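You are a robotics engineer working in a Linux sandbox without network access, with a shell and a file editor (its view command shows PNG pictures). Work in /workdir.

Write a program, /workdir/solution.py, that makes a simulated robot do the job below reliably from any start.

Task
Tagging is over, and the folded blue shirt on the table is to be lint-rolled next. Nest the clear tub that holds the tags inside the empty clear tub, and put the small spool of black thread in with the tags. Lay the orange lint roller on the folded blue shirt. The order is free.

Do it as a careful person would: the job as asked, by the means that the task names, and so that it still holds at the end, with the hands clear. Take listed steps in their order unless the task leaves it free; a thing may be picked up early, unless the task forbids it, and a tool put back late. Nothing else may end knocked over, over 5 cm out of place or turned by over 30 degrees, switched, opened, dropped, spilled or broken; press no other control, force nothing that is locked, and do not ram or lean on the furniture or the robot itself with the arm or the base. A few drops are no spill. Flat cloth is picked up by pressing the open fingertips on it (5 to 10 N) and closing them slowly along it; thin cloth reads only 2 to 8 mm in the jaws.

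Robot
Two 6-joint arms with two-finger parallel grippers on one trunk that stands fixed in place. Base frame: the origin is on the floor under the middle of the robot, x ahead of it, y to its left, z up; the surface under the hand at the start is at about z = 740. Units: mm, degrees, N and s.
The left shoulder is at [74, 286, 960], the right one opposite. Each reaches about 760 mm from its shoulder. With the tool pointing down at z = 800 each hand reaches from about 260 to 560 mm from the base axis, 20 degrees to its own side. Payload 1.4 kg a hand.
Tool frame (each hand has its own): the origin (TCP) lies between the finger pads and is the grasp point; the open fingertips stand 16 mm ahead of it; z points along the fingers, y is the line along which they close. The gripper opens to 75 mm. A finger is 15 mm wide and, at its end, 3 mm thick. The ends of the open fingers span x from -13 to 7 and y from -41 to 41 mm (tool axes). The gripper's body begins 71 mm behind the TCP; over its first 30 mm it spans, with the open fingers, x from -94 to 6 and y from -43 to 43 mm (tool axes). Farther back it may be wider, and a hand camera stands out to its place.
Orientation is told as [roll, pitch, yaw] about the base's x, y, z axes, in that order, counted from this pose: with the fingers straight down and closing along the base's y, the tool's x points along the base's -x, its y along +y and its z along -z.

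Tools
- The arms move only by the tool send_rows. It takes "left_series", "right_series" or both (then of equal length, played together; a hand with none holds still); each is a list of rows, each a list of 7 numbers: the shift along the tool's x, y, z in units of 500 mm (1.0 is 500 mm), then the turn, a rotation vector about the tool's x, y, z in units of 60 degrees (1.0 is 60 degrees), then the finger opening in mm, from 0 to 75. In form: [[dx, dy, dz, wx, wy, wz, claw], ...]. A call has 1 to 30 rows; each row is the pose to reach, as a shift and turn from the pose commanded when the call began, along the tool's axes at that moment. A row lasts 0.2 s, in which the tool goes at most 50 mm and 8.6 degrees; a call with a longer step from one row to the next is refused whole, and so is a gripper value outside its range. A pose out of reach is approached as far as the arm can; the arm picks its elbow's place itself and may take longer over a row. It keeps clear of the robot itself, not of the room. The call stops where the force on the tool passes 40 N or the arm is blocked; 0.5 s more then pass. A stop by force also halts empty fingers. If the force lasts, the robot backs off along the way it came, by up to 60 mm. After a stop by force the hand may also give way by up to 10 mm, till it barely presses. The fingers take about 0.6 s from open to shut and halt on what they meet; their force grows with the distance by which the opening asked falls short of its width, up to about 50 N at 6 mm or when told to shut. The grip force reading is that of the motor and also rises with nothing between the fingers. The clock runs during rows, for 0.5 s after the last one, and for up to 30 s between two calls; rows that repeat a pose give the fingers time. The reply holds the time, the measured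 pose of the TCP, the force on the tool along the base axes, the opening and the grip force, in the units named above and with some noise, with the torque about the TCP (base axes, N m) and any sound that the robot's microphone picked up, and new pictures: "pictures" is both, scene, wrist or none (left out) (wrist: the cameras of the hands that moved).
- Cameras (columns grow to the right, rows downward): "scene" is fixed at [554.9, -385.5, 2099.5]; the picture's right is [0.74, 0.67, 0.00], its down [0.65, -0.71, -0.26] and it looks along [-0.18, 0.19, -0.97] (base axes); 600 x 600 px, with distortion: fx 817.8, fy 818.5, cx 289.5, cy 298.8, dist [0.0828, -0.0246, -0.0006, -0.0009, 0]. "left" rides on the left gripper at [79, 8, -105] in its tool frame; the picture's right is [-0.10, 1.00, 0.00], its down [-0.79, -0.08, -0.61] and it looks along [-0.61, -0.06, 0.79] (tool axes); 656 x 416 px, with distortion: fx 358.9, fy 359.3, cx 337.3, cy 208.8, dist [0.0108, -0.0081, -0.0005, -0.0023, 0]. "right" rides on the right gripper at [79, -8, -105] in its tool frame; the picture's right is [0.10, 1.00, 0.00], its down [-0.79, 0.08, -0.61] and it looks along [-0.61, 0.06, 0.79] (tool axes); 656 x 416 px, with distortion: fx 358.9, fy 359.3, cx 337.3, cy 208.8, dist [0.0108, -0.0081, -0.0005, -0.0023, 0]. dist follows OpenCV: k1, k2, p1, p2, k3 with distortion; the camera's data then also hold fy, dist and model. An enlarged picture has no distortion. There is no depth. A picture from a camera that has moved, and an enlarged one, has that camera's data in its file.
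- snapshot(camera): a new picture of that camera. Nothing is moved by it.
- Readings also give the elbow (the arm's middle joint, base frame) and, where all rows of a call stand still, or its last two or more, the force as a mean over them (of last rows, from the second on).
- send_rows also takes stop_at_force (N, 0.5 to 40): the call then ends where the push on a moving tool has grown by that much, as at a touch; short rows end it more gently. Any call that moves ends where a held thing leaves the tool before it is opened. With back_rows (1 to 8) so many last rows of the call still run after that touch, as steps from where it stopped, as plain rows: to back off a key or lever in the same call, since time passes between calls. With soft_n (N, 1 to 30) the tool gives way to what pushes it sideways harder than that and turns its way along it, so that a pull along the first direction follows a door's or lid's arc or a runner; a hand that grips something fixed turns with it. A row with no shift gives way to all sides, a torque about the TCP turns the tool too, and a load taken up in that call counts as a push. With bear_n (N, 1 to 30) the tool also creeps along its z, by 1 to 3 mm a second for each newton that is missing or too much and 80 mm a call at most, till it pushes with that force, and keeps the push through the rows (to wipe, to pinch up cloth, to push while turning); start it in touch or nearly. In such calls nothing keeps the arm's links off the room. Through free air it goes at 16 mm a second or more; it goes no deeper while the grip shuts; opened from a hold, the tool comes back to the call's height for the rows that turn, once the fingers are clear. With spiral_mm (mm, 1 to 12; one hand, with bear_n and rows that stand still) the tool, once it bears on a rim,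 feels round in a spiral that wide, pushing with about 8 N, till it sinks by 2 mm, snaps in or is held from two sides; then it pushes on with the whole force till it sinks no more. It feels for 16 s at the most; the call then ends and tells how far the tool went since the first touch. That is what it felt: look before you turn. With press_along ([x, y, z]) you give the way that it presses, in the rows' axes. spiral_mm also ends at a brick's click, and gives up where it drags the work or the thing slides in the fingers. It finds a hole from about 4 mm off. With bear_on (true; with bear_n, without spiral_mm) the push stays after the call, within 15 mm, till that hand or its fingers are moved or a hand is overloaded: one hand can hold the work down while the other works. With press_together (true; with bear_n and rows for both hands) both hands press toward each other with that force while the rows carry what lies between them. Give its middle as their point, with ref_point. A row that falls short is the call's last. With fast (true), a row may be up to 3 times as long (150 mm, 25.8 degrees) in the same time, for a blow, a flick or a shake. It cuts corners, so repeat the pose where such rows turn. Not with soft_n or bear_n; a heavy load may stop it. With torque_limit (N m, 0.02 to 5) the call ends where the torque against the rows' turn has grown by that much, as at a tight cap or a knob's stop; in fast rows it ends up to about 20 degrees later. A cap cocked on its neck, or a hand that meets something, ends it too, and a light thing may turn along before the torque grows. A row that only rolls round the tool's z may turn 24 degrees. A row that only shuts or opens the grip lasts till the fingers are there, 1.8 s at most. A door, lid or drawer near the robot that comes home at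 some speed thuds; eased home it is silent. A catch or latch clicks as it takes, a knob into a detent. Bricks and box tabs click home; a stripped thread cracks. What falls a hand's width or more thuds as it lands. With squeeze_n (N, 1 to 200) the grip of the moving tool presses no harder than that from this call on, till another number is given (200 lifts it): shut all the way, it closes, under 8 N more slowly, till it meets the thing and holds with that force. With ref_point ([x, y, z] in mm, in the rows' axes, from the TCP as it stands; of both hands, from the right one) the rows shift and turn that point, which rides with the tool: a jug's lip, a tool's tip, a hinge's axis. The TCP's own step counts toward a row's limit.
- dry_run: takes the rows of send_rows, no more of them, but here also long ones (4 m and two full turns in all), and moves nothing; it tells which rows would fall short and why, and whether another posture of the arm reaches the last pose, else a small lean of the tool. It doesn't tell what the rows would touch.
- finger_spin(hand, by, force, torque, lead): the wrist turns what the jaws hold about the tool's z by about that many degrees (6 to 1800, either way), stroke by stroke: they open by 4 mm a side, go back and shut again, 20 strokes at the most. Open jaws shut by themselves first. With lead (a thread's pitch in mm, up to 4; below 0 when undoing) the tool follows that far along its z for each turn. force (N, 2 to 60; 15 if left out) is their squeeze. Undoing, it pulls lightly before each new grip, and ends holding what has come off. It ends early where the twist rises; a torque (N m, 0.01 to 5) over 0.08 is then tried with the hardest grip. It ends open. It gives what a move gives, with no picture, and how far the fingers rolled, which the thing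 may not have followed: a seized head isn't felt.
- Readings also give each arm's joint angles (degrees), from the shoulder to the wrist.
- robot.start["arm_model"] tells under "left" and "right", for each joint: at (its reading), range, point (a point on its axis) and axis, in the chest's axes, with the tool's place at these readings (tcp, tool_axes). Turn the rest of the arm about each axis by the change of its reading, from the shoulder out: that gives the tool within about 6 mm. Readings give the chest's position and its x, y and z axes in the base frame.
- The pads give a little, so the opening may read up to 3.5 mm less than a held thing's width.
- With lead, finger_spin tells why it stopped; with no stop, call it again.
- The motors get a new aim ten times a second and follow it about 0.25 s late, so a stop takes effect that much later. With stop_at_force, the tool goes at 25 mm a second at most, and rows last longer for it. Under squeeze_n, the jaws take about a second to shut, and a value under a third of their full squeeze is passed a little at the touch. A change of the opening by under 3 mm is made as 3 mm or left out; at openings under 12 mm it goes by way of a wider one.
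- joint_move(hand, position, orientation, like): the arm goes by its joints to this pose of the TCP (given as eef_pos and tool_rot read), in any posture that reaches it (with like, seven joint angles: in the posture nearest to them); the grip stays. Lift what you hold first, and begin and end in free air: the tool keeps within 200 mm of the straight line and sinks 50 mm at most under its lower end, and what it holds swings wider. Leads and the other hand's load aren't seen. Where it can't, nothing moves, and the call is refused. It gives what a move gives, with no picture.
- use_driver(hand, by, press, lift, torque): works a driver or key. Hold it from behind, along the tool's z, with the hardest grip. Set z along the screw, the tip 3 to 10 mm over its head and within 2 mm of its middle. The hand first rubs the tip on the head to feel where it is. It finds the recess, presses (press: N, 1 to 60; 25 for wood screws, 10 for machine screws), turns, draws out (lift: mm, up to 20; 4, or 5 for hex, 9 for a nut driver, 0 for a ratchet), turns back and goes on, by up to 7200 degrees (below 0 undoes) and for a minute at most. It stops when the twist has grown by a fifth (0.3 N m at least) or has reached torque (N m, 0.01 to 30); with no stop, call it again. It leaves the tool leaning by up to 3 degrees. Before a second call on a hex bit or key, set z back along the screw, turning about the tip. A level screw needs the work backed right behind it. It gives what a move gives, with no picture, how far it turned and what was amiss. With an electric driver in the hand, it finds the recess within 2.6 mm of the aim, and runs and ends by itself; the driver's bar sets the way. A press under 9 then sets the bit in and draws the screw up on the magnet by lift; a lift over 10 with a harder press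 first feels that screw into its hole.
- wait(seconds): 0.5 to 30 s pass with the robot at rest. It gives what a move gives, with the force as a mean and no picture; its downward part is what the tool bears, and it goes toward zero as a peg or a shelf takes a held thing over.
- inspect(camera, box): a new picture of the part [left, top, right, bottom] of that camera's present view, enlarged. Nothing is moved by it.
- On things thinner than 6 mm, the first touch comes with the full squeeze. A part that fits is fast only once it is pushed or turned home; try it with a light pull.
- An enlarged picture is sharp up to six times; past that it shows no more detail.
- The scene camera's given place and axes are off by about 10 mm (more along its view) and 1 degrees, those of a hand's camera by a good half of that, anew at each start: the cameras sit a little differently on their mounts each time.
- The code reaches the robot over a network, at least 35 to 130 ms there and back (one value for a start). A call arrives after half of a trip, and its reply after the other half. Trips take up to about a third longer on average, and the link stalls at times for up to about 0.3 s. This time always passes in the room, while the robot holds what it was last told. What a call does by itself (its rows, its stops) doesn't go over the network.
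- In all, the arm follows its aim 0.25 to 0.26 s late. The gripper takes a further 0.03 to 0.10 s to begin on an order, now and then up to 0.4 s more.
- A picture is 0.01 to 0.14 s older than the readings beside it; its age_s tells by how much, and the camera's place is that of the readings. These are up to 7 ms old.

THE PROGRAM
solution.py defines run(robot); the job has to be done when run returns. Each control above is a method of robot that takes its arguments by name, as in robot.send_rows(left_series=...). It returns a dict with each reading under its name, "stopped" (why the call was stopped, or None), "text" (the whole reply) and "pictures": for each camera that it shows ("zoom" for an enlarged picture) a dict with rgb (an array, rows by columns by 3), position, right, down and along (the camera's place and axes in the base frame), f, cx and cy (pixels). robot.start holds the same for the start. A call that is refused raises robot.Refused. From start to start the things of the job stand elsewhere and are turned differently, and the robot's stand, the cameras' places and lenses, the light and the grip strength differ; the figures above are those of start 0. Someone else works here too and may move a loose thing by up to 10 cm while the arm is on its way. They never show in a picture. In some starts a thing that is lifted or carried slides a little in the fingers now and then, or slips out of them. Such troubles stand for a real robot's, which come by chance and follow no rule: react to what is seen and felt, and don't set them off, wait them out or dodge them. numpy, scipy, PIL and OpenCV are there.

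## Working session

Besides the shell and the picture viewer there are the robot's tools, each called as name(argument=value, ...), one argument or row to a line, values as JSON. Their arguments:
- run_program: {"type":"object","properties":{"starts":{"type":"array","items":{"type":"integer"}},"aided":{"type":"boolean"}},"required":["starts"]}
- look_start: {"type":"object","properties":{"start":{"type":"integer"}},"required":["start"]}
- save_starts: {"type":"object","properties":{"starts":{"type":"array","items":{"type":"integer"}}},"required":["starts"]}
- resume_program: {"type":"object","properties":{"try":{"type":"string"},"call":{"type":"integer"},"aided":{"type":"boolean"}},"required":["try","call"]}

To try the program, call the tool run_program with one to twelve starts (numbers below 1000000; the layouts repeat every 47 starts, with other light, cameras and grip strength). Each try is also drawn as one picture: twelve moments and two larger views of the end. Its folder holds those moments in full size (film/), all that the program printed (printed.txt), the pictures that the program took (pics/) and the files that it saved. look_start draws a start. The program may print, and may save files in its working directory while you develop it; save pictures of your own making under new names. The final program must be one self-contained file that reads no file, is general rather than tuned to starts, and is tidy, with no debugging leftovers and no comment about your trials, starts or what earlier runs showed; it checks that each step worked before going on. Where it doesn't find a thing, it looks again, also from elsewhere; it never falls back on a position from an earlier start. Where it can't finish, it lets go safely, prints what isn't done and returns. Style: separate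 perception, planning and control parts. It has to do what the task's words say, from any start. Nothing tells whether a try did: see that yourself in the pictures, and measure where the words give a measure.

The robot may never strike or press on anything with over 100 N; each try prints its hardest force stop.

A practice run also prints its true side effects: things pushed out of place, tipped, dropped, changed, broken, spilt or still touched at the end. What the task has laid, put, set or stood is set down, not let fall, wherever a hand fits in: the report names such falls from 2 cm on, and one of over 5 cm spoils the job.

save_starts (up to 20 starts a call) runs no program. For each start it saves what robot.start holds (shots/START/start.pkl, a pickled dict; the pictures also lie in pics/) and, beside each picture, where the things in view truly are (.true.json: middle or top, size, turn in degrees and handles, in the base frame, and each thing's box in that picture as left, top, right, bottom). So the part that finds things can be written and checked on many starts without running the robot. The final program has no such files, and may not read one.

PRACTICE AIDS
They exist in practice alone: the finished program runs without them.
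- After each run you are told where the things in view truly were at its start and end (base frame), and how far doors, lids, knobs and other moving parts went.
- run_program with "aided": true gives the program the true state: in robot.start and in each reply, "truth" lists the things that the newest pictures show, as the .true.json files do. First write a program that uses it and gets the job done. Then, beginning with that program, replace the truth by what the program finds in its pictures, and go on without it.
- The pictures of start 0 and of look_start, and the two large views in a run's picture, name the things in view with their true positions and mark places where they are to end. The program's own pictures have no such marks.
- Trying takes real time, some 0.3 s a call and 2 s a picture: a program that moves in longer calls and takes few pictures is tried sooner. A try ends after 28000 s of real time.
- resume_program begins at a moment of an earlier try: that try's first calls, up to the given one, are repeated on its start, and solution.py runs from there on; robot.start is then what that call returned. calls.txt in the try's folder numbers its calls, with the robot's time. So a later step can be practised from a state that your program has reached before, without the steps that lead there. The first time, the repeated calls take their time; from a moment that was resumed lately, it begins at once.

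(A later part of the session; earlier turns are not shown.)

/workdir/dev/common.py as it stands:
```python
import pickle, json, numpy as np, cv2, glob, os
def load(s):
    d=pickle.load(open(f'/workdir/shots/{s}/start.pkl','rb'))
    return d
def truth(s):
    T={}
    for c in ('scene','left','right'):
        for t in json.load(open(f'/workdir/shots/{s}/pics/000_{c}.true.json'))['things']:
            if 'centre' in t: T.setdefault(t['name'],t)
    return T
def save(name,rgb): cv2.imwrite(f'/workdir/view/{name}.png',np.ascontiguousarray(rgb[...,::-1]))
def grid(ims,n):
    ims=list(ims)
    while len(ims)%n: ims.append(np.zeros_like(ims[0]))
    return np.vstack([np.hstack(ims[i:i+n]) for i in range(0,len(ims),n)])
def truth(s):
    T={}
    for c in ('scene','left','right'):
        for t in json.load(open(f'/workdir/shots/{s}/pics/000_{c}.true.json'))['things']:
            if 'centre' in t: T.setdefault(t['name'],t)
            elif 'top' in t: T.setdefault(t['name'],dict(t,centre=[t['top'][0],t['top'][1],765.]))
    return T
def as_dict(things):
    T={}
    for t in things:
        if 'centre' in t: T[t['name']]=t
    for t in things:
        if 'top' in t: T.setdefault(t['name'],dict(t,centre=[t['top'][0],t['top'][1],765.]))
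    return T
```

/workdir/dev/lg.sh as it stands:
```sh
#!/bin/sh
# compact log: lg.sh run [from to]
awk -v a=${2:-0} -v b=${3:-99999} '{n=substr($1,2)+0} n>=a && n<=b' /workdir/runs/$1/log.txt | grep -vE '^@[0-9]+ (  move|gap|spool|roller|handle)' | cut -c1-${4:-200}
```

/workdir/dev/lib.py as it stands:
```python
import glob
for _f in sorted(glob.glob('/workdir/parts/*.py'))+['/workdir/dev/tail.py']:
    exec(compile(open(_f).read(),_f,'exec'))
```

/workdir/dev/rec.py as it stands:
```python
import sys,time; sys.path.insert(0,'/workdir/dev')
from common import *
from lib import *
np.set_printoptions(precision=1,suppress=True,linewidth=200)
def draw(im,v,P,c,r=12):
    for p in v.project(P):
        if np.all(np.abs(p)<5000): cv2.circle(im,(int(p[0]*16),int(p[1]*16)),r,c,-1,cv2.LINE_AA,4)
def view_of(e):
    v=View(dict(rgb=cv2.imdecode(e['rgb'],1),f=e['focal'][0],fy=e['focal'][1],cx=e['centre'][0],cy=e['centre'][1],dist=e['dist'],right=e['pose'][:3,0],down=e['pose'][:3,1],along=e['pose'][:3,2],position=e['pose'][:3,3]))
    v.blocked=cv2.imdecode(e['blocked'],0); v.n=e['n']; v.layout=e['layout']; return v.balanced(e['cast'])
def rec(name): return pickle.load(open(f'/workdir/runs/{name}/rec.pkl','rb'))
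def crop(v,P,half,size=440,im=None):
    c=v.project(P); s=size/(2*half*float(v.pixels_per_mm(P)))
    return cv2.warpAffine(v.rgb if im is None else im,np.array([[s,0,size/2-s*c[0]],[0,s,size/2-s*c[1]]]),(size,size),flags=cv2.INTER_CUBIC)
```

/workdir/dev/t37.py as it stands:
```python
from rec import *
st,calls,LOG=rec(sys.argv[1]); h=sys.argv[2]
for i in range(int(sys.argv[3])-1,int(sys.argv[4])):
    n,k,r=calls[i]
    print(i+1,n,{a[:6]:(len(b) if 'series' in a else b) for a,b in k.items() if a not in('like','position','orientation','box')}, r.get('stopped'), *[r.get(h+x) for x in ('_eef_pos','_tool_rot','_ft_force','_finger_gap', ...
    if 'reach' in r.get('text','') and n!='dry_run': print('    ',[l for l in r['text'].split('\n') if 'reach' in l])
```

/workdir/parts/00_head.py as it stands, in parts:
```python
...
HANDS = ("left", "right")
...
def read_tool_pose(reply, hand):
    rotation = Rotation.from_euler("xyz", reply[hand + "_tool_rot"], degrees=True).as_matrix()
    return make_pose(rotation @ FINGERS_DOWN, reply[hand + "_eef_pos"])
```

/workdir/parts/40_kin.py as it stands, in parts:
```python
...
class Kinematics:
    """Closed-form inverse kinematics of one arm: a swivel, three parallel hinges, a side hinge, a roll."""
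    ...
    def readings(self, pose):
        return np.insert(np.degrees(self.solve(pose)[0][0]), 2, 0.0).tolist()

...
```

View /workdir/runs/013_start6/film.png

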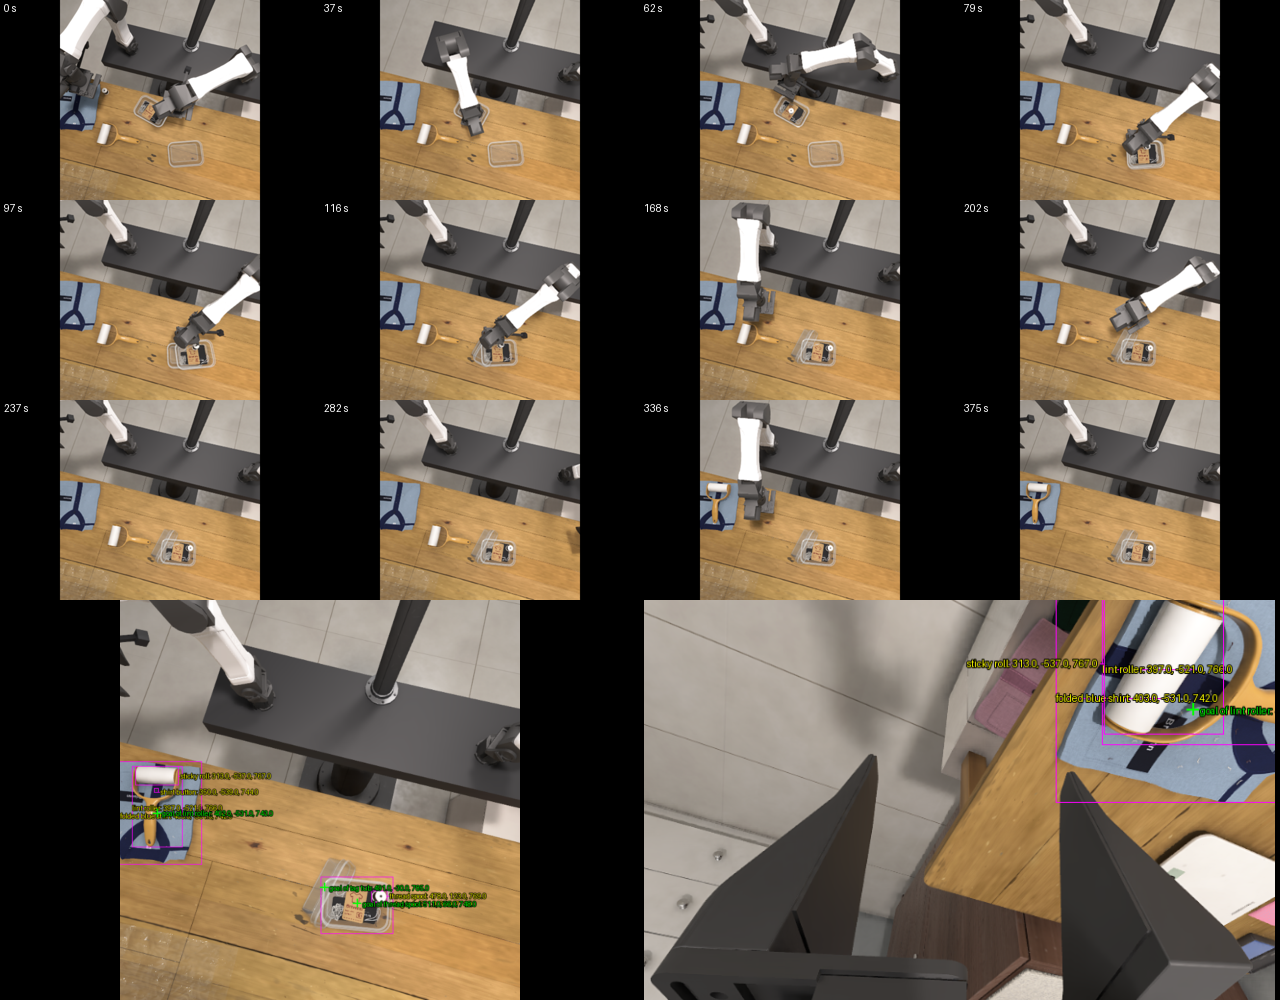

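```bash
cd /workdir; dev/lg.sh 013_start11 0 200 170 | grep -v "tubs ()"; cat dev/t25.py; cd dev; python3 t25.py 013_start6:58,62,66,68,72,78,83,86,91
```

```text
@11 height [353.5 -202.0 740.0] 0.92 0.62 737.7 0.77
@11 height [373.5 148.8 728.0] 0.95 0.90 726.9 0.83
@11 platform [-17.6 -25.2] 0.52 0.60 1.00 62
@11 tubs (((empty tub) [375.0 148.5] 0.93 0.90) ((tag tub) [351.5 -204.5] 0.90 0.62) ((empty tub tag tub) [351.5 -203.5] 0.76 0.62))
@11 look left 0.70 [-5.5 -1.4 4.2] 2.51 1
@11 look right 0.72 [-0.0 -15.6 1.9] 7.8 1
@11 layout {empty tub: [394.1 170.2 740.0], tag tub: [367.4 -182.6 740.0], spool: [330.5 -316.2 761.3], roller: [633.0 -227.3 740.0], shirt: [446.2 -552.4]} (False False 
@11 plan spool right Move False 0.00 28.0 tilt 0.00 [312.7 -338.4 767.3] [351.5 -204.5 769.3] (843.0 844.0 844.0)
@13 look right 0.80 [3.1 12.9 5.2] 2.80 2
@13 confirm spool [-0.1 -0.1 0.0] 0.12 0.89 1.00
@16 look right 0.73 [0.4 2.0 2.0] 0.35 3
@16 confirm spool [0.5 0.6 0.0] 0.15 0.84 1.00
@24 look right 0.57 [-0.4 -1.3 -2.6] 0.75 3
@25 lookout [-30.0 0.0 12.0]
@28 look right 0.92 [3.2 -1.0 -0.1] 0.68 3
@28 confirm tag tub [-0.8 1.6 0.0] 0.50 0.93 0.71
@31 down [-1.1 0.8 -2.6] 24.7 (0.20 0.50 3.0)
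@44 tubs (((empty tub) [375.0 148.5] 0.92 0.90) ((tag tub) [351.5 -203.0] 0.90 0.67) ((empty tub tag tub) [352.0 -201.5] 0.71 0.67))
@44 layout {empty tub: [394.1 170.2 740.0], tag tub: [367.5 -181.1 740.0], spool: [360.9 -178.7 769.3], roller: [633.1 -227.3 740.0], shirt: [446.2 -552.4]} (True False F
@44 plan tag tub left Nesting False 1.56 5.5 tilt 27.1 [291.8 -209.0 789.6] [375.0 148.5 760.5] (864.0 865.0 866.0 866.0 866.0 866.0)
@46 look left 0.00 [0.0 0.0 0.0] 0.00 2
@46 confirm tag tub [4.8 -12.8 0.0] 0.50 0.60 0.65
@47 TROUBLE the tag tub isn't seen where it was
@56 tubs (((empty tub) [375.0 148.5] 0.93 0.90) ((tag tub) [351.5 -203.0] 0.90 0.69) ((empty tub tag tub) [352.0 -201.5] 0.71 0.67))
@56 layout {empty tub: [394.1 170.2 740.0], tag tub: [367.5 -181.1 740.0], spool: [360.9 -178.7 769.3], roller: [633.1 -227.3 740.0], shirt: [446.1 -552.4]} (True False F
@56 plan tag tub right Nesting False 1.62 5.5 tilt 27.1 [292.4 -213.7 789.6] [375.0 148.5 760.5] (864.0 865.0 866.0 866.0 866.0 866.0)
@58 look right 0.00 [0.0 0.0 0.0] 0.00 3
@58 confirm tag tub [3.3 12.7 0.0] 0.50 0.93 0.35
@61 look right 0.00 [0.0 0.0 0.0] 0.00 3
@61 confirm tag tub [-0.4 0.6 0.0] 0.00 0.87 0.35
@68 look right None [0.0 0.0 0.0] 0.00 3
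@68 held [-1.9 -1.0 -0.5] [-1.6 -0.2 -0.6] 0.82 0.40
@69 lookout [120.0 -150.0 12.0]
@72 look right 0.79 [3.1 0.8 -3.0] 1.22 3
@72 held [-3.5 -1.1 -0.5] [-1.4 -0.0 -0.7] 0.92 0.42
@72 confirm empty tub [1.3 -2.2 0.0] 0.50 0.86 0.48
@74 look right 0.85 [3.3 -2.3 1.1] 1.14 3
@74 held [-3.9 -1.1 -0.5] [-1.2 -0.1 -0.7] 0.91 0.42
@77 down [-0.2 -1.2 5.6] 5.3 (-0.90 -0.40 3.7)
@78 down [1.6 -1.0 1.2] 5.3 (-2.30 -6.0 4.1)
@79 look right 0.76 [-1.7 0.2 1.7] 0.42 3
@79 held [-3.1 -1.3 0.3] [-1.4 -4.2 -0.3] 0.92 0.42
@79 seated True [-1.2 -4.6 5.0] 4.2
@81 look right 0.82 [-1.4 0.7 -2.1] 0.25 3
@81 held [-1.2 -0.9 -0.4] [-1.4 -4.9 -0.8] 0.93 0.42
@82 lookout [120.0 -150.0 12.0]
@85 look right 0.26 [0.0 0.0 0.0] 0.00 3
@85 held [-2.5 -1.2 -0.2] [-1.4 -4.4 -0.6] 0.88 0.42
@85 confirm empty tub [-2.3 6.6 0.0] 0.00 0.89 0.58
@87 look right 0.86 [2.7 -2.2 0.3] 0.51 3
@87 held [-2.5 -1.1 0.2] [-1.0 -4.6 -0.6] 0.87 0.42
@90 down [-1.5 2.2 -1.1] 5.3 (0.30 -0.40 1.00)
@91 look right 0.81 [0.4 -0.8 0.6] 0.10 3
@91 held [-2.8 -1.1 0.6] [-0.9 -4.5 -0.7] 0.96 0.42
@91 seated True [-1.4 1.5 -0.7] 0.68
@104 tubs (((tag tub) [370.5 147.5] 0.76 0.88) ((empty tub tag tub) [370.5 147.5] 0.88 0.88))
@104 pair [367.6 148.0 749.8] 0.43 0.93 0.81 [370.9 147.7] 0.92 0.88
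@104 layout {empty tub: [390.0 169.4 740.0], tag tub: [386.7 169.7 749.8], spool: [380.8 175.5 779.0], roller: [633.1 -227.3 740.0], shirt: [446.2 -552.4]} (True False Fa
@104 plan tag tub left Nesting False 0.00 5.5 tilt 13.4 [312.7 173.2 798.4] [370.9 147.7 760.5] (873.0)
@106 look left 0.79 [-3.3 5.6 2.5] 0.57 3
@106 confirm tag tub [-4.6 -4.1 0.9] 3.7 0.96 0.65
@109 look left 0.77 [-0.6 0.3 0.3] 0.15 4
@109 confirm tag tub [-1.5 -5.1 -1.1] 5.8 0.93 0.67
@111 look left 0.72 [0.4 1.2 -0.1] 0.19 5
@111 confirm tag tub [-3.4 0.3 -3.5] 2.57 0.94 0.50
@113 look left 0.71 [0.2 0.4 -0.6] 0.10 5
@113 confirm tag tub [-0.3 -5.3 -0.7] 6.2 0.89 0.62
@121 look left 0.69 [-4.3 0.5 -0.6] 1.97 5
@121 held [0.3 0.5 -0.0] [1.8 -0.6 0.6] 0.39 0.52
@122 lookout [90.0 -90.0 12.0]
@125 look left 0.89 [-1.1 -1.7 -0.7] 1.23 5
@125 held [0.9 1.0 0.1] [2.7 -1.7 1.7] 0.46 0.53
@125 confirm empty tub [5.7 6.3 0.0] 1.00 0.09 0.50
@125 tubs (((empty tub) [221.4 173.2] 0.82 0.25) ((empty tub) [220.9 196.2] 0.82 0.25))
@126 look scene
@126 confirm empty tub [-7.6 -17.5 0.0] 1.50 0.08 0.54
@131 down [3.9 -4.8 7.2] 9.9 (0.40 0.40 4.0)
@132 down [4.1 -3.9 4.4] 9.9 (-1.20 0.00 5.9)
@136 TROUBLE the arm has no way on with the tag tub
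@145 tubs (((tag tub) [529.5 142.0] 0.91 1.00) ((empty tub tag tub) [530.5 141.5] 0.93 1.00))
@145 pair [531.0 138.4 743.2] 3.9 0.96 1.00 [528.7 143.5] 0.96 1.00
@145 layout {empty tub: [549.5 161.8 740.0], tag tub: [549.5 161.8 756.0], spool: [537.7 166.0 785.3], roller: [633.1 -227.3 740.0], shirt: [446.2 -552.4]} (True True Fal
@145 plan roller right Move False 0.77 26.0 tilt 22.0 [614.1 -156.8 769.0] [372.6 -594.9 744.0] (801.0 801.0 801.0 801.0 801.0 801.0 801.0)
@147 look right 0.90 [0.4 11.1 1.1] 0.78 4
@147 confirm roller [-11.1 12.8 0.0] 6.0 0.00 0.00
@150 look right 0.92 [0.7 0.0 1.8] 0.18 5
@150 confirm roller [9.0 -0.6 0.0] 4.0 0.00 0.00
@157 TROUBLE something holds the hand off the roller
@166 tubs (((tag tub) [529.5 142.0] 0.91 1.00) ((empty tub tag tub) [530.5 141.5] 0.93 1.00))
@166 pair [531.5 138.4 744.7] 4.1 0.96 1.00 [528.5 143.1] 0.96 1.00
@166 layout {empty tub: [549.5 161.8 740.0], tag tub: [549.5 161.8 756.0], spool: [537.7 166.0 785.3], roller: [633.1 -227.3 740.0], shirt: [446.2 -552.4]} (True True Fal
@166 plan roller right Move False 2.21 26.0 tilt 33.0 [611.1 -157.0 776.4] [372.6 -594.9 744.0] (808.0 809.0 809.0 809.0 809.0 809.0 809.0)
@168 look right 0.90 [-1.5 1.0 -0.9] 0.17 5
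@168 confirm roller [12.5 6.6 0.0] 6.0 0.00 0.00
@171 look right 0.89 [-0.2 -0.7 1.1] 0.13 5
@171 confirm roller [11.0 6.7 0.0] 4.0 0.00 0.00
@179 look right 0.91 [0.5 0.3 -1.3] 0.09 5
@184 down [-2.1 3.1 -7.1] 26.6 (-0.70 -0.20 1.10)
@197 tubs (((tag tub) [529.5 142.0] 0.91 1.00) ((empty tub tag tub) [530.5 141.5] 0.93 1.00))
@197 pair [531.0 138.2 744.2] 4.4 0.96 1.00 [528.5 143.4] 0.96 1.00
@197 layout {empty tub: [549.5 161.8 740.0], tag tub: [549.5 161.8 756.0], spool: [537.7 166.0 785.3], roller: [379.5 -562.5 740.0], shirt: [446.2 -552.5]} (True True Tru
from rec import *
import sys
ims=[]
for a in sys.argv[1:]:
    name,ns=a.split(':'); ns=[int(x) for x in ns.split(',')]
    st,calls,LOG=rec(name)
    for e in LOG:
        if e['n'] in ns and e['kind']=='look': ims.append(cv2.putText(cv2.resize(view_of(e).rgb,(656,416)),'%s %d'%(name,e['n']),(5,15),0,.5,(255,255,0)))
save('a',grid(ims,2))
```

View /workdir/view/a.png

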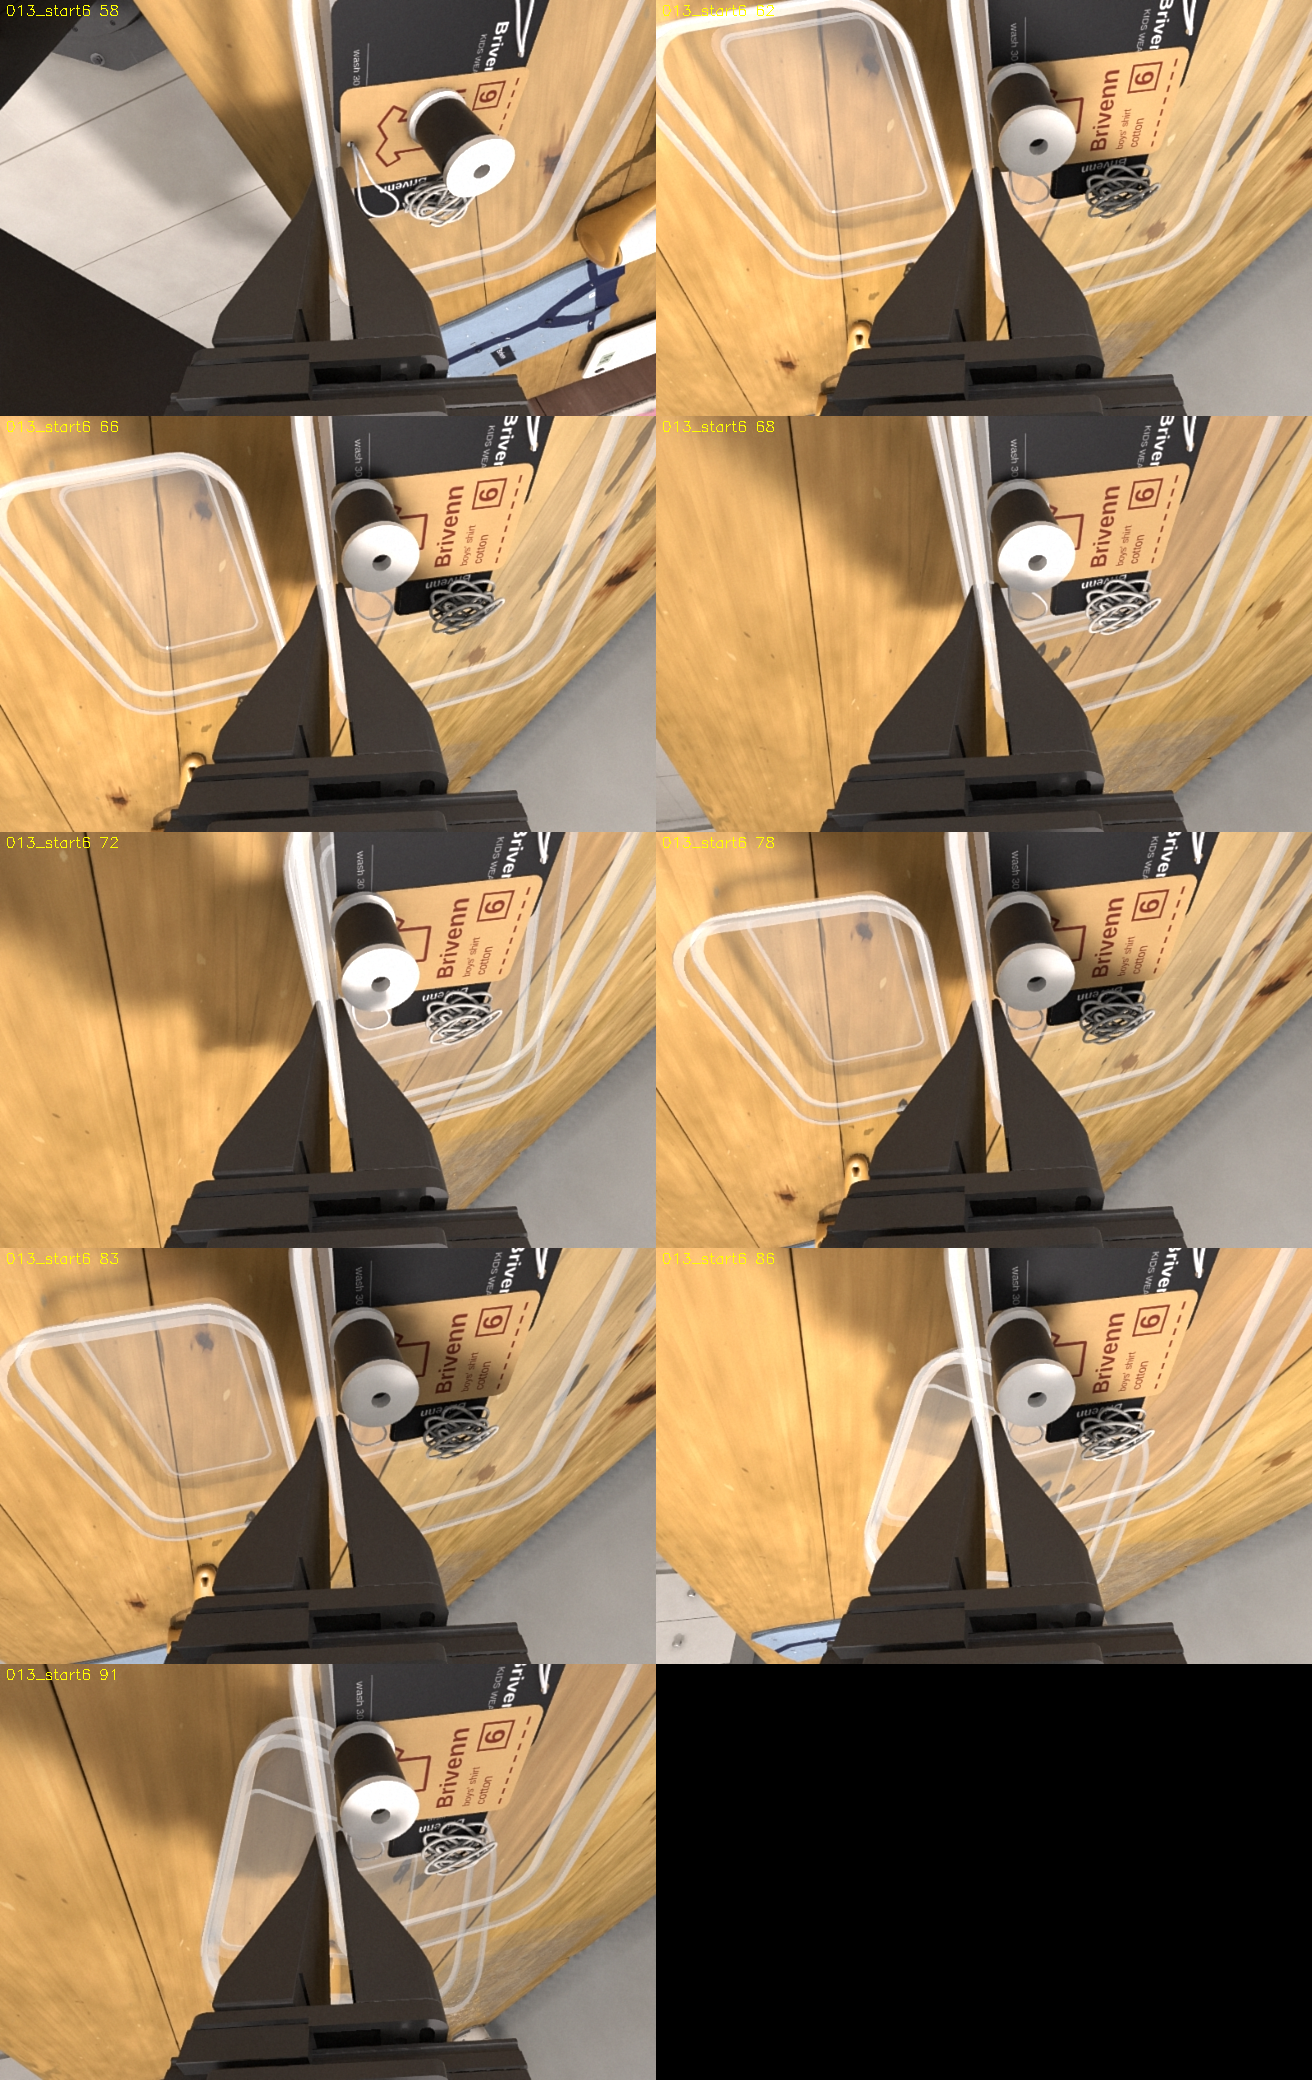

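```bash
cd /workdir; awk '{n=substr($1,2)+0} n>=147 && n<=157' runs/013_start11/log.txt | cut -c1-200; cd dev; python3 t37.py 013_start11 right 150 158; grep -E "spool|layout" ../runs/013_start18/log.txt | cut -c1-220 | tail -30
```

```text
@147 look right 0.90 [0.4 11.1 1.1] 0.78 4
@147 confirm roller [-11.1 12.8 0.0] 6.0 0.00 0.00
@147 handle 0.30
@150 look right 0.92 [0.7 0.0 1.8] 0.18 5
@150 confirm roller [9.0 -0.6 0.0] 4.0 0.00 0.00
@150 handle 0.29
@152   move [2.2 3.0 2.8] 0.65
@153   move [-3.4 -2.2 -5.3] 0.72
@154   move [-4.6 -0.7 -6.5] 0.90
@157 TROUBLE something holds the hand off the roller
150 snapshot {'camera': 'right'} None
151 send_rows {'right_': 1} None [605.1, -144.9, 825.7] [-25.2, -2.7, 88.8] [0.5, 0.2, 0.6] 50.9 [22.1, 55.7, 0.0, 62.6, 37.3, 97.4, -67.7]
152 send_rows {'right_': 3} None [616.8, -137.8, 809.4] [-26.0, -3.2, 88.7] [5.4, 1.9, 0.4] 50.9 [22.3, 60.0, 0.0, 58.5, 36.4, 97.4, -67.2]
153 send_rows {'right_': 2} None [611.2, -143.0, 801.2] [-24.9, -2.4, 88.6] [6.2, 1.7, -1.4] 50.9 [22.1, 60.0, 0.0, 60.1, 36.1, 97.6, -67.5]
154 send_rows {'right_': 2} None [610.0, -141.5, 800.0] [-24.6, -2.7, 88.7] [-1.4, -0.1, -0.9] 50.9 [22.3, 60.0, 0.0, 60.1, 36.2, 97.3, -67.4]
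155 send_rows {'right_': 5} None [585.0, -144.3, 851.5] [-23.8, -2.5, 88.4] [6.7, 1.7, -1.3] 50.9 [23.0, 50.5, 0.0, 65.8, 41.0, 97.6, -66.4]
156 send_rows {'right_': 3} None [588.1, -143.4, 892.9] [-24.3, -2.5, 88.7] [0.6, 0.4, -2.6] 74.9 [23.0, 49.0, 0.0, 59.1, 48.6, 97.7, -66.8]
157 joint_move {'hand': 'right'} None [160.4, -571.6, 987.5] [-0.3, 0.2, -69.6] [2.8, -5.7, 2.3] 74.9 [-69.6, 13.7, 0.0, 87.5, 79.0, 90.3, 0.0]
158 inspect {'camera': 'scene'} None
@16 confirm spool [-0.0 0.4 0.0] 0.03 0.86 1.00
@45 spool (([434.8 -76.1 769.3] True 0.96) ([408.4 -74.5 762.0] False 0.50) ([384.3 -46.7 762.0] False 0.43))
@45 layout {empty tub: [351.9 203.0 740.0], tag tub: [437.6 -90.8 740.0], spool: [437.9 -91.9 769.3], roller: [657.6 -167.1 740.0], shirt: [452.4 -464.2]} (True False False)
@81 spool (([321.0 221.1 785.3] True 0.65) ([326.5 163.6 778.0] False 0.45) ([391.9 228.5 778.0] False 0.38))
@90 spool (([321.0 221.1 785.3] True 0.65) ([326.5 163.5 778.0] False 0.46) ([391.9 228.5 778.0] False 0.39))
@92 spool (([527.2 -487.4 754.0] False 0.27) ([552.6 -427.7 754.0] False 0.24) ([499.6 -469.9 754.0] False 0.23))
@94 spool (([523.6 -395.6 754.0] False 0.23) ([560.1 -420.5 754.0] False 0.23) ([610.6 -167.3 754.0] False 0.23))
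@96 spool (([346.4 137.9 778.0] False 0.53) ([333.0 114.8 761.3] True 0.24) ([265.3 -17.0 754.0] False 0.23))
@98 spool (([324.3 223.5 785.3] True 0.57) ([380.6 194.2 778.0] False 0.46) ([335.2 262.4 778.0] False 0.42))
@100 spool (([514.0 -404.2 754.0] False 0.29) ([552.3 -433.8 754.0] False 0.23) ([605.2 -171.3 761.3] True 0.21))
@103 spool (([320.9 222.2 785.3] True 0.67) ([310.0 230.2 778.0] False 0.47) ([321.7 187.0 778.0] False 0.32))
@105 spool (([400.3 269.0 778.0] False 0.68) ([365.5 140.6 778.0] False 0.60) ([368.9 131.8 754.0] False 0.44))
@107 spool (([675.7 -158.0 761.3] True 0.34) ([534.0 -344.6 754.0] False 0.33) ([522.1 -305.3 761.3] True 0.22))
@109 spool (([386.3 238.0 785.3] True 0.35) ([403.8 220.2 761.3] True 0.30) ([329.7 280.9 778.0] False 0.29))
@111 spool (([526.3 809.4 761.3] True 0.35) ([476.6 605.2 754.0] False 0.32) ([336.0 639.6 761.3] True 0.30))
@112 layout {empty tub: [345.4 203.5 740.0], tag tub: [345.4 203.5 756.0], roller: [657.6 -167.1 740.0], shirt: [452.3 -464.1]} (False True False)
@143 spool (([321.0 221.1 785.3] True 0.65) ([326.5 163.6 778.0] False 0.47) ([391.9 228.5 778.0] False 0.39))
@152 spool (([321.0 221.1 785.3] True 0.65) ([326.5 163.6 778.0] False 0.45) ([413.7 -466.5 754.0] False 0.39))
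@154 spool (([418.1 -466.5 761.3] True 0.28) ([329.0 -463.7 754.0] False 0.28) ([412.8 -459.4 754.0] False 0.27))
@156 spool (([563.8 -475.0 754.0] False 0.25) ([558.6 -393.8 754.0] False 0.24) ([532.5 -338.8 761.3] True 0.16))
@158 spool (([347.7 158.1 778.0] False 0.60) ([333.3 115.0 761.3] True 0.23) ([259.4 -15.9 754.0] False 0.22))
@160 spool (([324.7 223.0 785.3] True 0.59) ([380.8 195.0 778.0] False 0.50) ([313.7 223.8 778.0] False 0.32))
@162 spool (([549.9 -402.7 754.0] False 0.44) ([412.3 -468.5 754.0] False 0.28) ([514.8 -485.2 754.0] False 0.27))
@164 spool (([413.2 -468.9 754.0] False 0.33) ([393.8 -440.2 761.3] True 0.30) ([499.9 -480.5 754.0] False 0.25))
@167 spool (([320.9 222.2 785.3] True 0.67) ([310.0 230.3 778.0] False 0.49) ([325.1 285.7 778.0] False 0.36))
@169 spool (([400.3 269.4 778.0] False 0.64) ([365.7 140.9 778.0] False 0.57) ([367.7 129.3 754.0] False 0.49))
@171 spool (([533.9 -344.6 754.0] False 0.38) ([487.9 -314.6 761.3] True 0.23) ([483.1 -298.0 761.3] True 0.15))
@173 spool (([386.0 238.1 785.3] True 0.35) ([404.1 221.3 761.3] True 0.32) ([378.3 275.7 778.0] False 0.31))
@175 spool (([527.3 809.3 761.3] True 0.34) ([477.3 605.1 754.0] False 0.30) ([504.9 756.4 761.3] True 0.29))
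@176 layout {empty tub: [345.4 203.5 740.0], tag tub: [345.4 203.5 756.0], roller: [376.2 -493.1 740.0], shirt: [452.4 -464.4]} (False True True)
```

```bash
cd /workdir/dev; cat > t40.py <<'E'
from rec import *
st,calls,LOG=rec('013_start11')
print(st['arm_model']['right']['range'], st['arm_model']['left']['range'])
K=Kinematics(st,'right')
for i in range(149,156):
    n,k,r=calls[i]
    print(i+1,n,r.get('text','')[-300:] if n!='snapshot' else '')
    if n=='send_rows': print('  rows',np.array(k['right_series'])[-1]*[500,500,500,60,60,60,1], K.readings(read_tool_pose(r,'right')))
import glob
for d in sorted(glob.glob('/workdir/runs/01[123]*')):
    st,calls,LOG=rec(d.split('/')[-1])
    for h in HANDS:
        J=np.array([r[h+'_joint angles'] for n,k,r in calls if h+'_joint angles' in r])
        print(d[-11:],h,J.min(0),J.max(0))
E
python3 t40.py | cut -c1-420
```

```text
[[-148.0, 173.0], [-88.0, 118.0], [0.0, 0.0], [2.0, 175.0], [-88.0, 88.0], [2.0, 178.0], [-118.0, 118.0]] [[-148.0, 173.0], [-88.0, 118.0], [0.0, 0.0], [2.0, 175.0], [-88.0, 88.0], [2.0, 178.0], [-118.0, 118.0]]
150 snapshot 
151 send_rows inger_gap: 50.9
right_grip_force: 0.1
right_joint angles: [22.1, 55.7, 0.0, 62.6, 37.3, 97.4, -67.7]
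right_elbow: [281.1, -209.9, 1109.0]
right joints allow a turn about the tool's z of: [190.0, -50.0]
chest position: [0.1, -0.0, 959.9]
chest axes: [[1.0, 0.0, 0.0], [0.0, 1.0, 0.0], [0.0, 0.0, 1.0]]
  rows [ 0.  0.  0.  0.  0.  0. 50.] [22.1667024692616, 55.75996825204236, 0.0, 62.46051995105576, 37.49721669213984, 97.4421643177479, -67.6518686129259]
152 send_rows inger_gap: 50.9
right_grip_force: 0.0
right_joint angles: [22.3, 60.0, 0.0, 58.5, 36.4, 97.4, -67.2]
right_elbow: [290.0, -205.1, 1091.9]
right joints allow a turn about the tool's z of: [190.0, -50.0]
chest position: [0.1, -0.0, 959.9]
chest axes: [[1.0, 0.0, 0.0], [0.0, 1.0, 0.0], [0.0, 0.0, 1.0]]
  rows [-5.1 -1.1 22.7  0.8  0.1  0.4 50. ] [22.376219712109787, 60.003204206411084, 0.0, 58.430460680808906, 36.40132874654197, 97.46178380089415, -67.2716125545151]
153 send_rows inger_gap: 50.9
right_grip_force: 0.0
right_joint angles: [22.1, 60.0, 0.0, 60.1, 36.1, 97.6, -67.5]
right_elbow: [290.0, -206.1, 1091.9]
right joints allow a turn about the tool's z of: [190.0, -50.0]
chest position: [0.1, -0.0, 959.9]
chest axes: [[1.0, 0.0, 0.0], [0.0, 1.0, 0.0], [0.0, 0.0, 1.0]]
  rows [ 3.9 -2.2 -7.4 -0.   0.2 -0.3 50. ] [22.170796065147837, 59.93921415575266, 0.0, 60.12197026682762, 36.06551960252762, 97.66237046781141, -67.5403858530976]
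154 send_rows inger_gap: 50.9
right_grip_force: 0.1
right_joint angles: [22.3, 60.0, 0.0, 60.1, 36.2, 97.3, -67.4]
right_elbow: [290.0, -206.1, 1091.9]
right joints allow a turn about the tool's z of: [190.0, -50.0]
chest position: [0.1, -0.0, 959.9]
chest axes: [[1.0, 0.0, 0.0], [0.0, 1.0, 0.0], [0.0, 0.0, 1.0]]
  rows [-4.6  4.2  6.2 -0.8 -0.5  0.3 50. ] [22.24704430922245, 59.9710752582035, 0.0, 60.19073357874847, 36.136284380894175, 97.28621193380475, -67.4140261661406]
155 send_rows inger_gap: 50.9
right_grip_force: 0.1
right_joint angles: [23.0, 50.5, 0.0, 65.8, 41.0, 97.6, -66.4]
right_elbow: [266.0, -212.9, 1128.0]
right joints allow a turn about the tool's z of: [190.0, -50.0]
chest position: [0.1, -0.0, 959.9]
chest axes: [[1.0, 0.0, 0.0], [0.0, 1.0, 0.0], [0.0, 0.0, 1.0]]
  rows [  3.    3.2 -62.   -0.6   0.5  -0.1  50. ] [23.018826698701755, 50.47802585867689, 0.0, 65.71477616849546, 41.04804716482899, 97.5630333920239, -66.39748079794715]
156 send_rows inger_gap: 74.9
right_grip_force: 0.0
right_joint angles: [23.0, 49.0, 0.0, 59.1, 48.6, 97.7, -66.8]
right_elbow: [262.2, -214.0, 1133.0]
right joints allow a turn about the tool's z of: [190.0, -50.0]
chest position: [0.1, -0.0, 959.9]
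chest axes: [[1.0, 0.0, 0.0], [0.0, 1.0, 0.0], [0.0, 0.0, 1.0]]
  rows [ -4.5 -23.8 -39.3   1.3  -0.6  -0.5  75. ] [23.012737437270204, 49.08714744274341, 0.0, 58.90948130556881, 48.74373928602166, 97.64218552668413, -66.74299428893572]
/011_start1 left [-69.6  13.4   0.   44.2   6.   72.1 -48.1] [ 42.6  61.3   0.  108.5  79.2 120.2  43.1]
/011_start1 right [-69.6  13.3   0.   46.3  13.4  87.5 -98.9] [ 50.   65.2   0.  107.8  78.9  98.   10.4]
011_start10 left [-69.7  12.8   0.   31.4  21.2  73.  -26.7] [ 45.3  72.9   0.   93.6  79.2 108.4  73.5]
011_start10 right [-69.7   6.6   0.   38.4  11.2  84.9  -7.8] [ 45.   73.    0.  127.9  79.   97.4  99. ]
011_start14 left [-69.8  13.1   0.   87.6   5.9  73.3 -41.4] [ 49.7  30.8   0.  112.7  79.   90.3   0.4]
011_start14 right [-69.7   5.1   0.   35.8 -16.4  53.4 -88.3] [ 48.5  77.5   0.  119.   86.6 126.1  36.4]
/011_start3 left [ -69.7   12.6    0.    49.4  -21.    66.4 -108.7] [ 25.6  72.7   0.  130.4  82.2  99.4  94.2]
/011_start3 right [-69.8   3.7   0.   87.4  75.8  90.2  -0.2] [  0.3  13.3   0.  100.2  79.3  90.5   0.2]
012_start12 left [-69.7  13.3   0.   87.2  79.   90.3   0.4] [-69.5  13.8   0.   87.7  79.1  90.5   0.5]
012_start12 right [-69.6  -2.5   0.   41.  -10.8  73.9 -67.9] [ 42.   65.    0.  136.8  79.1  90.8  86.4]
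012_start16 left [-69.7  13.5   0.   40.1   5.2  73.6 -47.5] [ 65.6  65.7   0.  112.3  79.  122.9  40.1]
012_start16 right [-69.7   2.    0.   61.5   2.2  87.4 -73.1] [ 31.8  68.    0.  117.4  85.3 125.6  40.1]
012_start26 left [-69.8  -1.9   0.   49.5  23.5  83.5   0.4] [ 34.6  62.1   0.  136.1  79.1  99.5 101.4]
012_start26 right [-69.7  -4.6   0.   49.9 -22.1  77.2 -11.4] [ 31.8  67.8   0.  147.   79.1  90.4  35.2]
012_start31 left [-69.7  12.4   0.   39.7 -10.4  68.4 -11.1] [ 23.1  78.7   0.  122.6  79.1  98.6  84.6]
012_start31 right [-69.8  13.1   0.   55.2  79.   90.2   0.4] [53.8 36.8  0.  87.9 87.4 90.4 53.5]
012_start38 left [-69.7  13.6   0.   49.9  13.9  51.4 -41.2] [ 54.3  58.7   0.  108.8  79.2 117.6  56.9]
012_start38 right [-69.7   6.9   0.   54.6  20.1  49.9 -95.6] [ 21.7  65.1   0.  123.5  79.1  90.6  20.6]
/012_start5 left [-69.7  12.9   0.   69.6  26.2  70.  -59. ] [ 38.6  45.3   0.  106.2  79.2  91.7  45. ]
/012_start5 right [-69.7   0.1   0.   64.5  28.4  89.4 -15.7] [ 34.9  52.8   0.  123.1  80.5  93.9  29.9]
/012_start6 left [-69.7   4.5   0.   66.3  29.4  89.7 -39.9] [ 72.5  43.7   0.  111.5  79.5 100.    2. ]
/012_start6 right [-69.7  -2.    0.   17.8  11.8  43.5 -87.6] [ 54.8  71.2   0.  137.   85.4  95.9  32.6]
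/012_start9 left [-69.7  12.7   0.   57.7  -8.7  51.6 -46.7] [ 52.6  55.1   0.  124.9  79.1 115.8  52.8]
/012_start9 right [-69.7   2.4   0.   44.2  30.4  79.  -17.3] [ 48.3  61.4   0.  116.5  85.2  90.6  35.7]
013_start11 left [-69.7  -2.9   0.   68.9   8.6  72.8 -20.2] [ 66.1  47.    0.  138.   79.1  94.3  93. ]
013_start11 right [-69.7 -15.1   0.   46.    2.1  69.7 -76.5] [ 66.   60.    0.  150.8  79.4 114.4  32. ]
013_start13 left [-69.7  12.6   0.   66.6  38.1  73.7 -53.6] [ 30.1  52.1   0.  111.4  78.9  90.6  34. ]
013_start13 right [-69.7   5.9   0.   48.8  21.5  85.2  -7.1] [ 32.8  60.1   0.  125.4  79.3  90.8  37.7]
013_start15 left [-69.8   9.2   0.   47.6  14.8  82.1   0.4] [ 30.7  64.7   0.  121.9  79.   95.1  59.8]
013_start15 right [-69.7  12.6   0.   50.   25.   82.1 -14.5] [ 22.5  60.8   0.  122.8  78.9  90.6 100.7]
013_start17 left [-69.7  13.4   0.   86.9  79.   90.2   0. ] [-69.5  14.    0.   87.6  79.1  90.3   0.1]
013_start17 right [-69.7  -1.5   0.   36.1  14.1  64.  -67.3] [ 45.2  65.9   0.  130.6  80.4 116.7 102.8]
013_start18 left [-69.7 -17.1   0.   51.9  18.1  85.7  -3.2] [ 45.9  62.2   0.  150.4  83.  101.6  97. ]
013_start18 right [-69.7   5.3   0.   51.1 -17.9  89.6 -57.7] [ 46.4  71.9   0.  126.7  79.3 124.3  34.9]
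013_start38 left [-69.7  13.4   0.   87.1  78.8  90.2   0.3] [-69.6  13.9   0.   87.5  79.1  90.4   0.4]
013_start38 right [-69.7   6.9   0.   35.5  25.8  58.4 -78. ] [ 37.3  68.6   0.  123.9  82.   90.6  93.7]
/013_start6 left [-69.7   4.3   0.   51.5  18.1  86.  -58. ] [ 72.2  53.4   0.  112.5  79.4 100.7   4.4]
/013_start6 right [-69.8   6.9   0.   51.3  28.7  88.5 -78.6] [ 44.3  59.5   0.  126.9  82.2  90.5  32.7]
/013_start8 left [-69.6 -18.9   0.   60.9  13.4  74.1 -91.2] [ 54.5  57.2   0.  150.7  79.1  97.2   0.6]
/013_start8 right [-69.6   3.7   0.   43.6  -2.5  89.5 -75.1] [ 33.9  76.5   0.  117.2  78.7 126.1   9. ]
```

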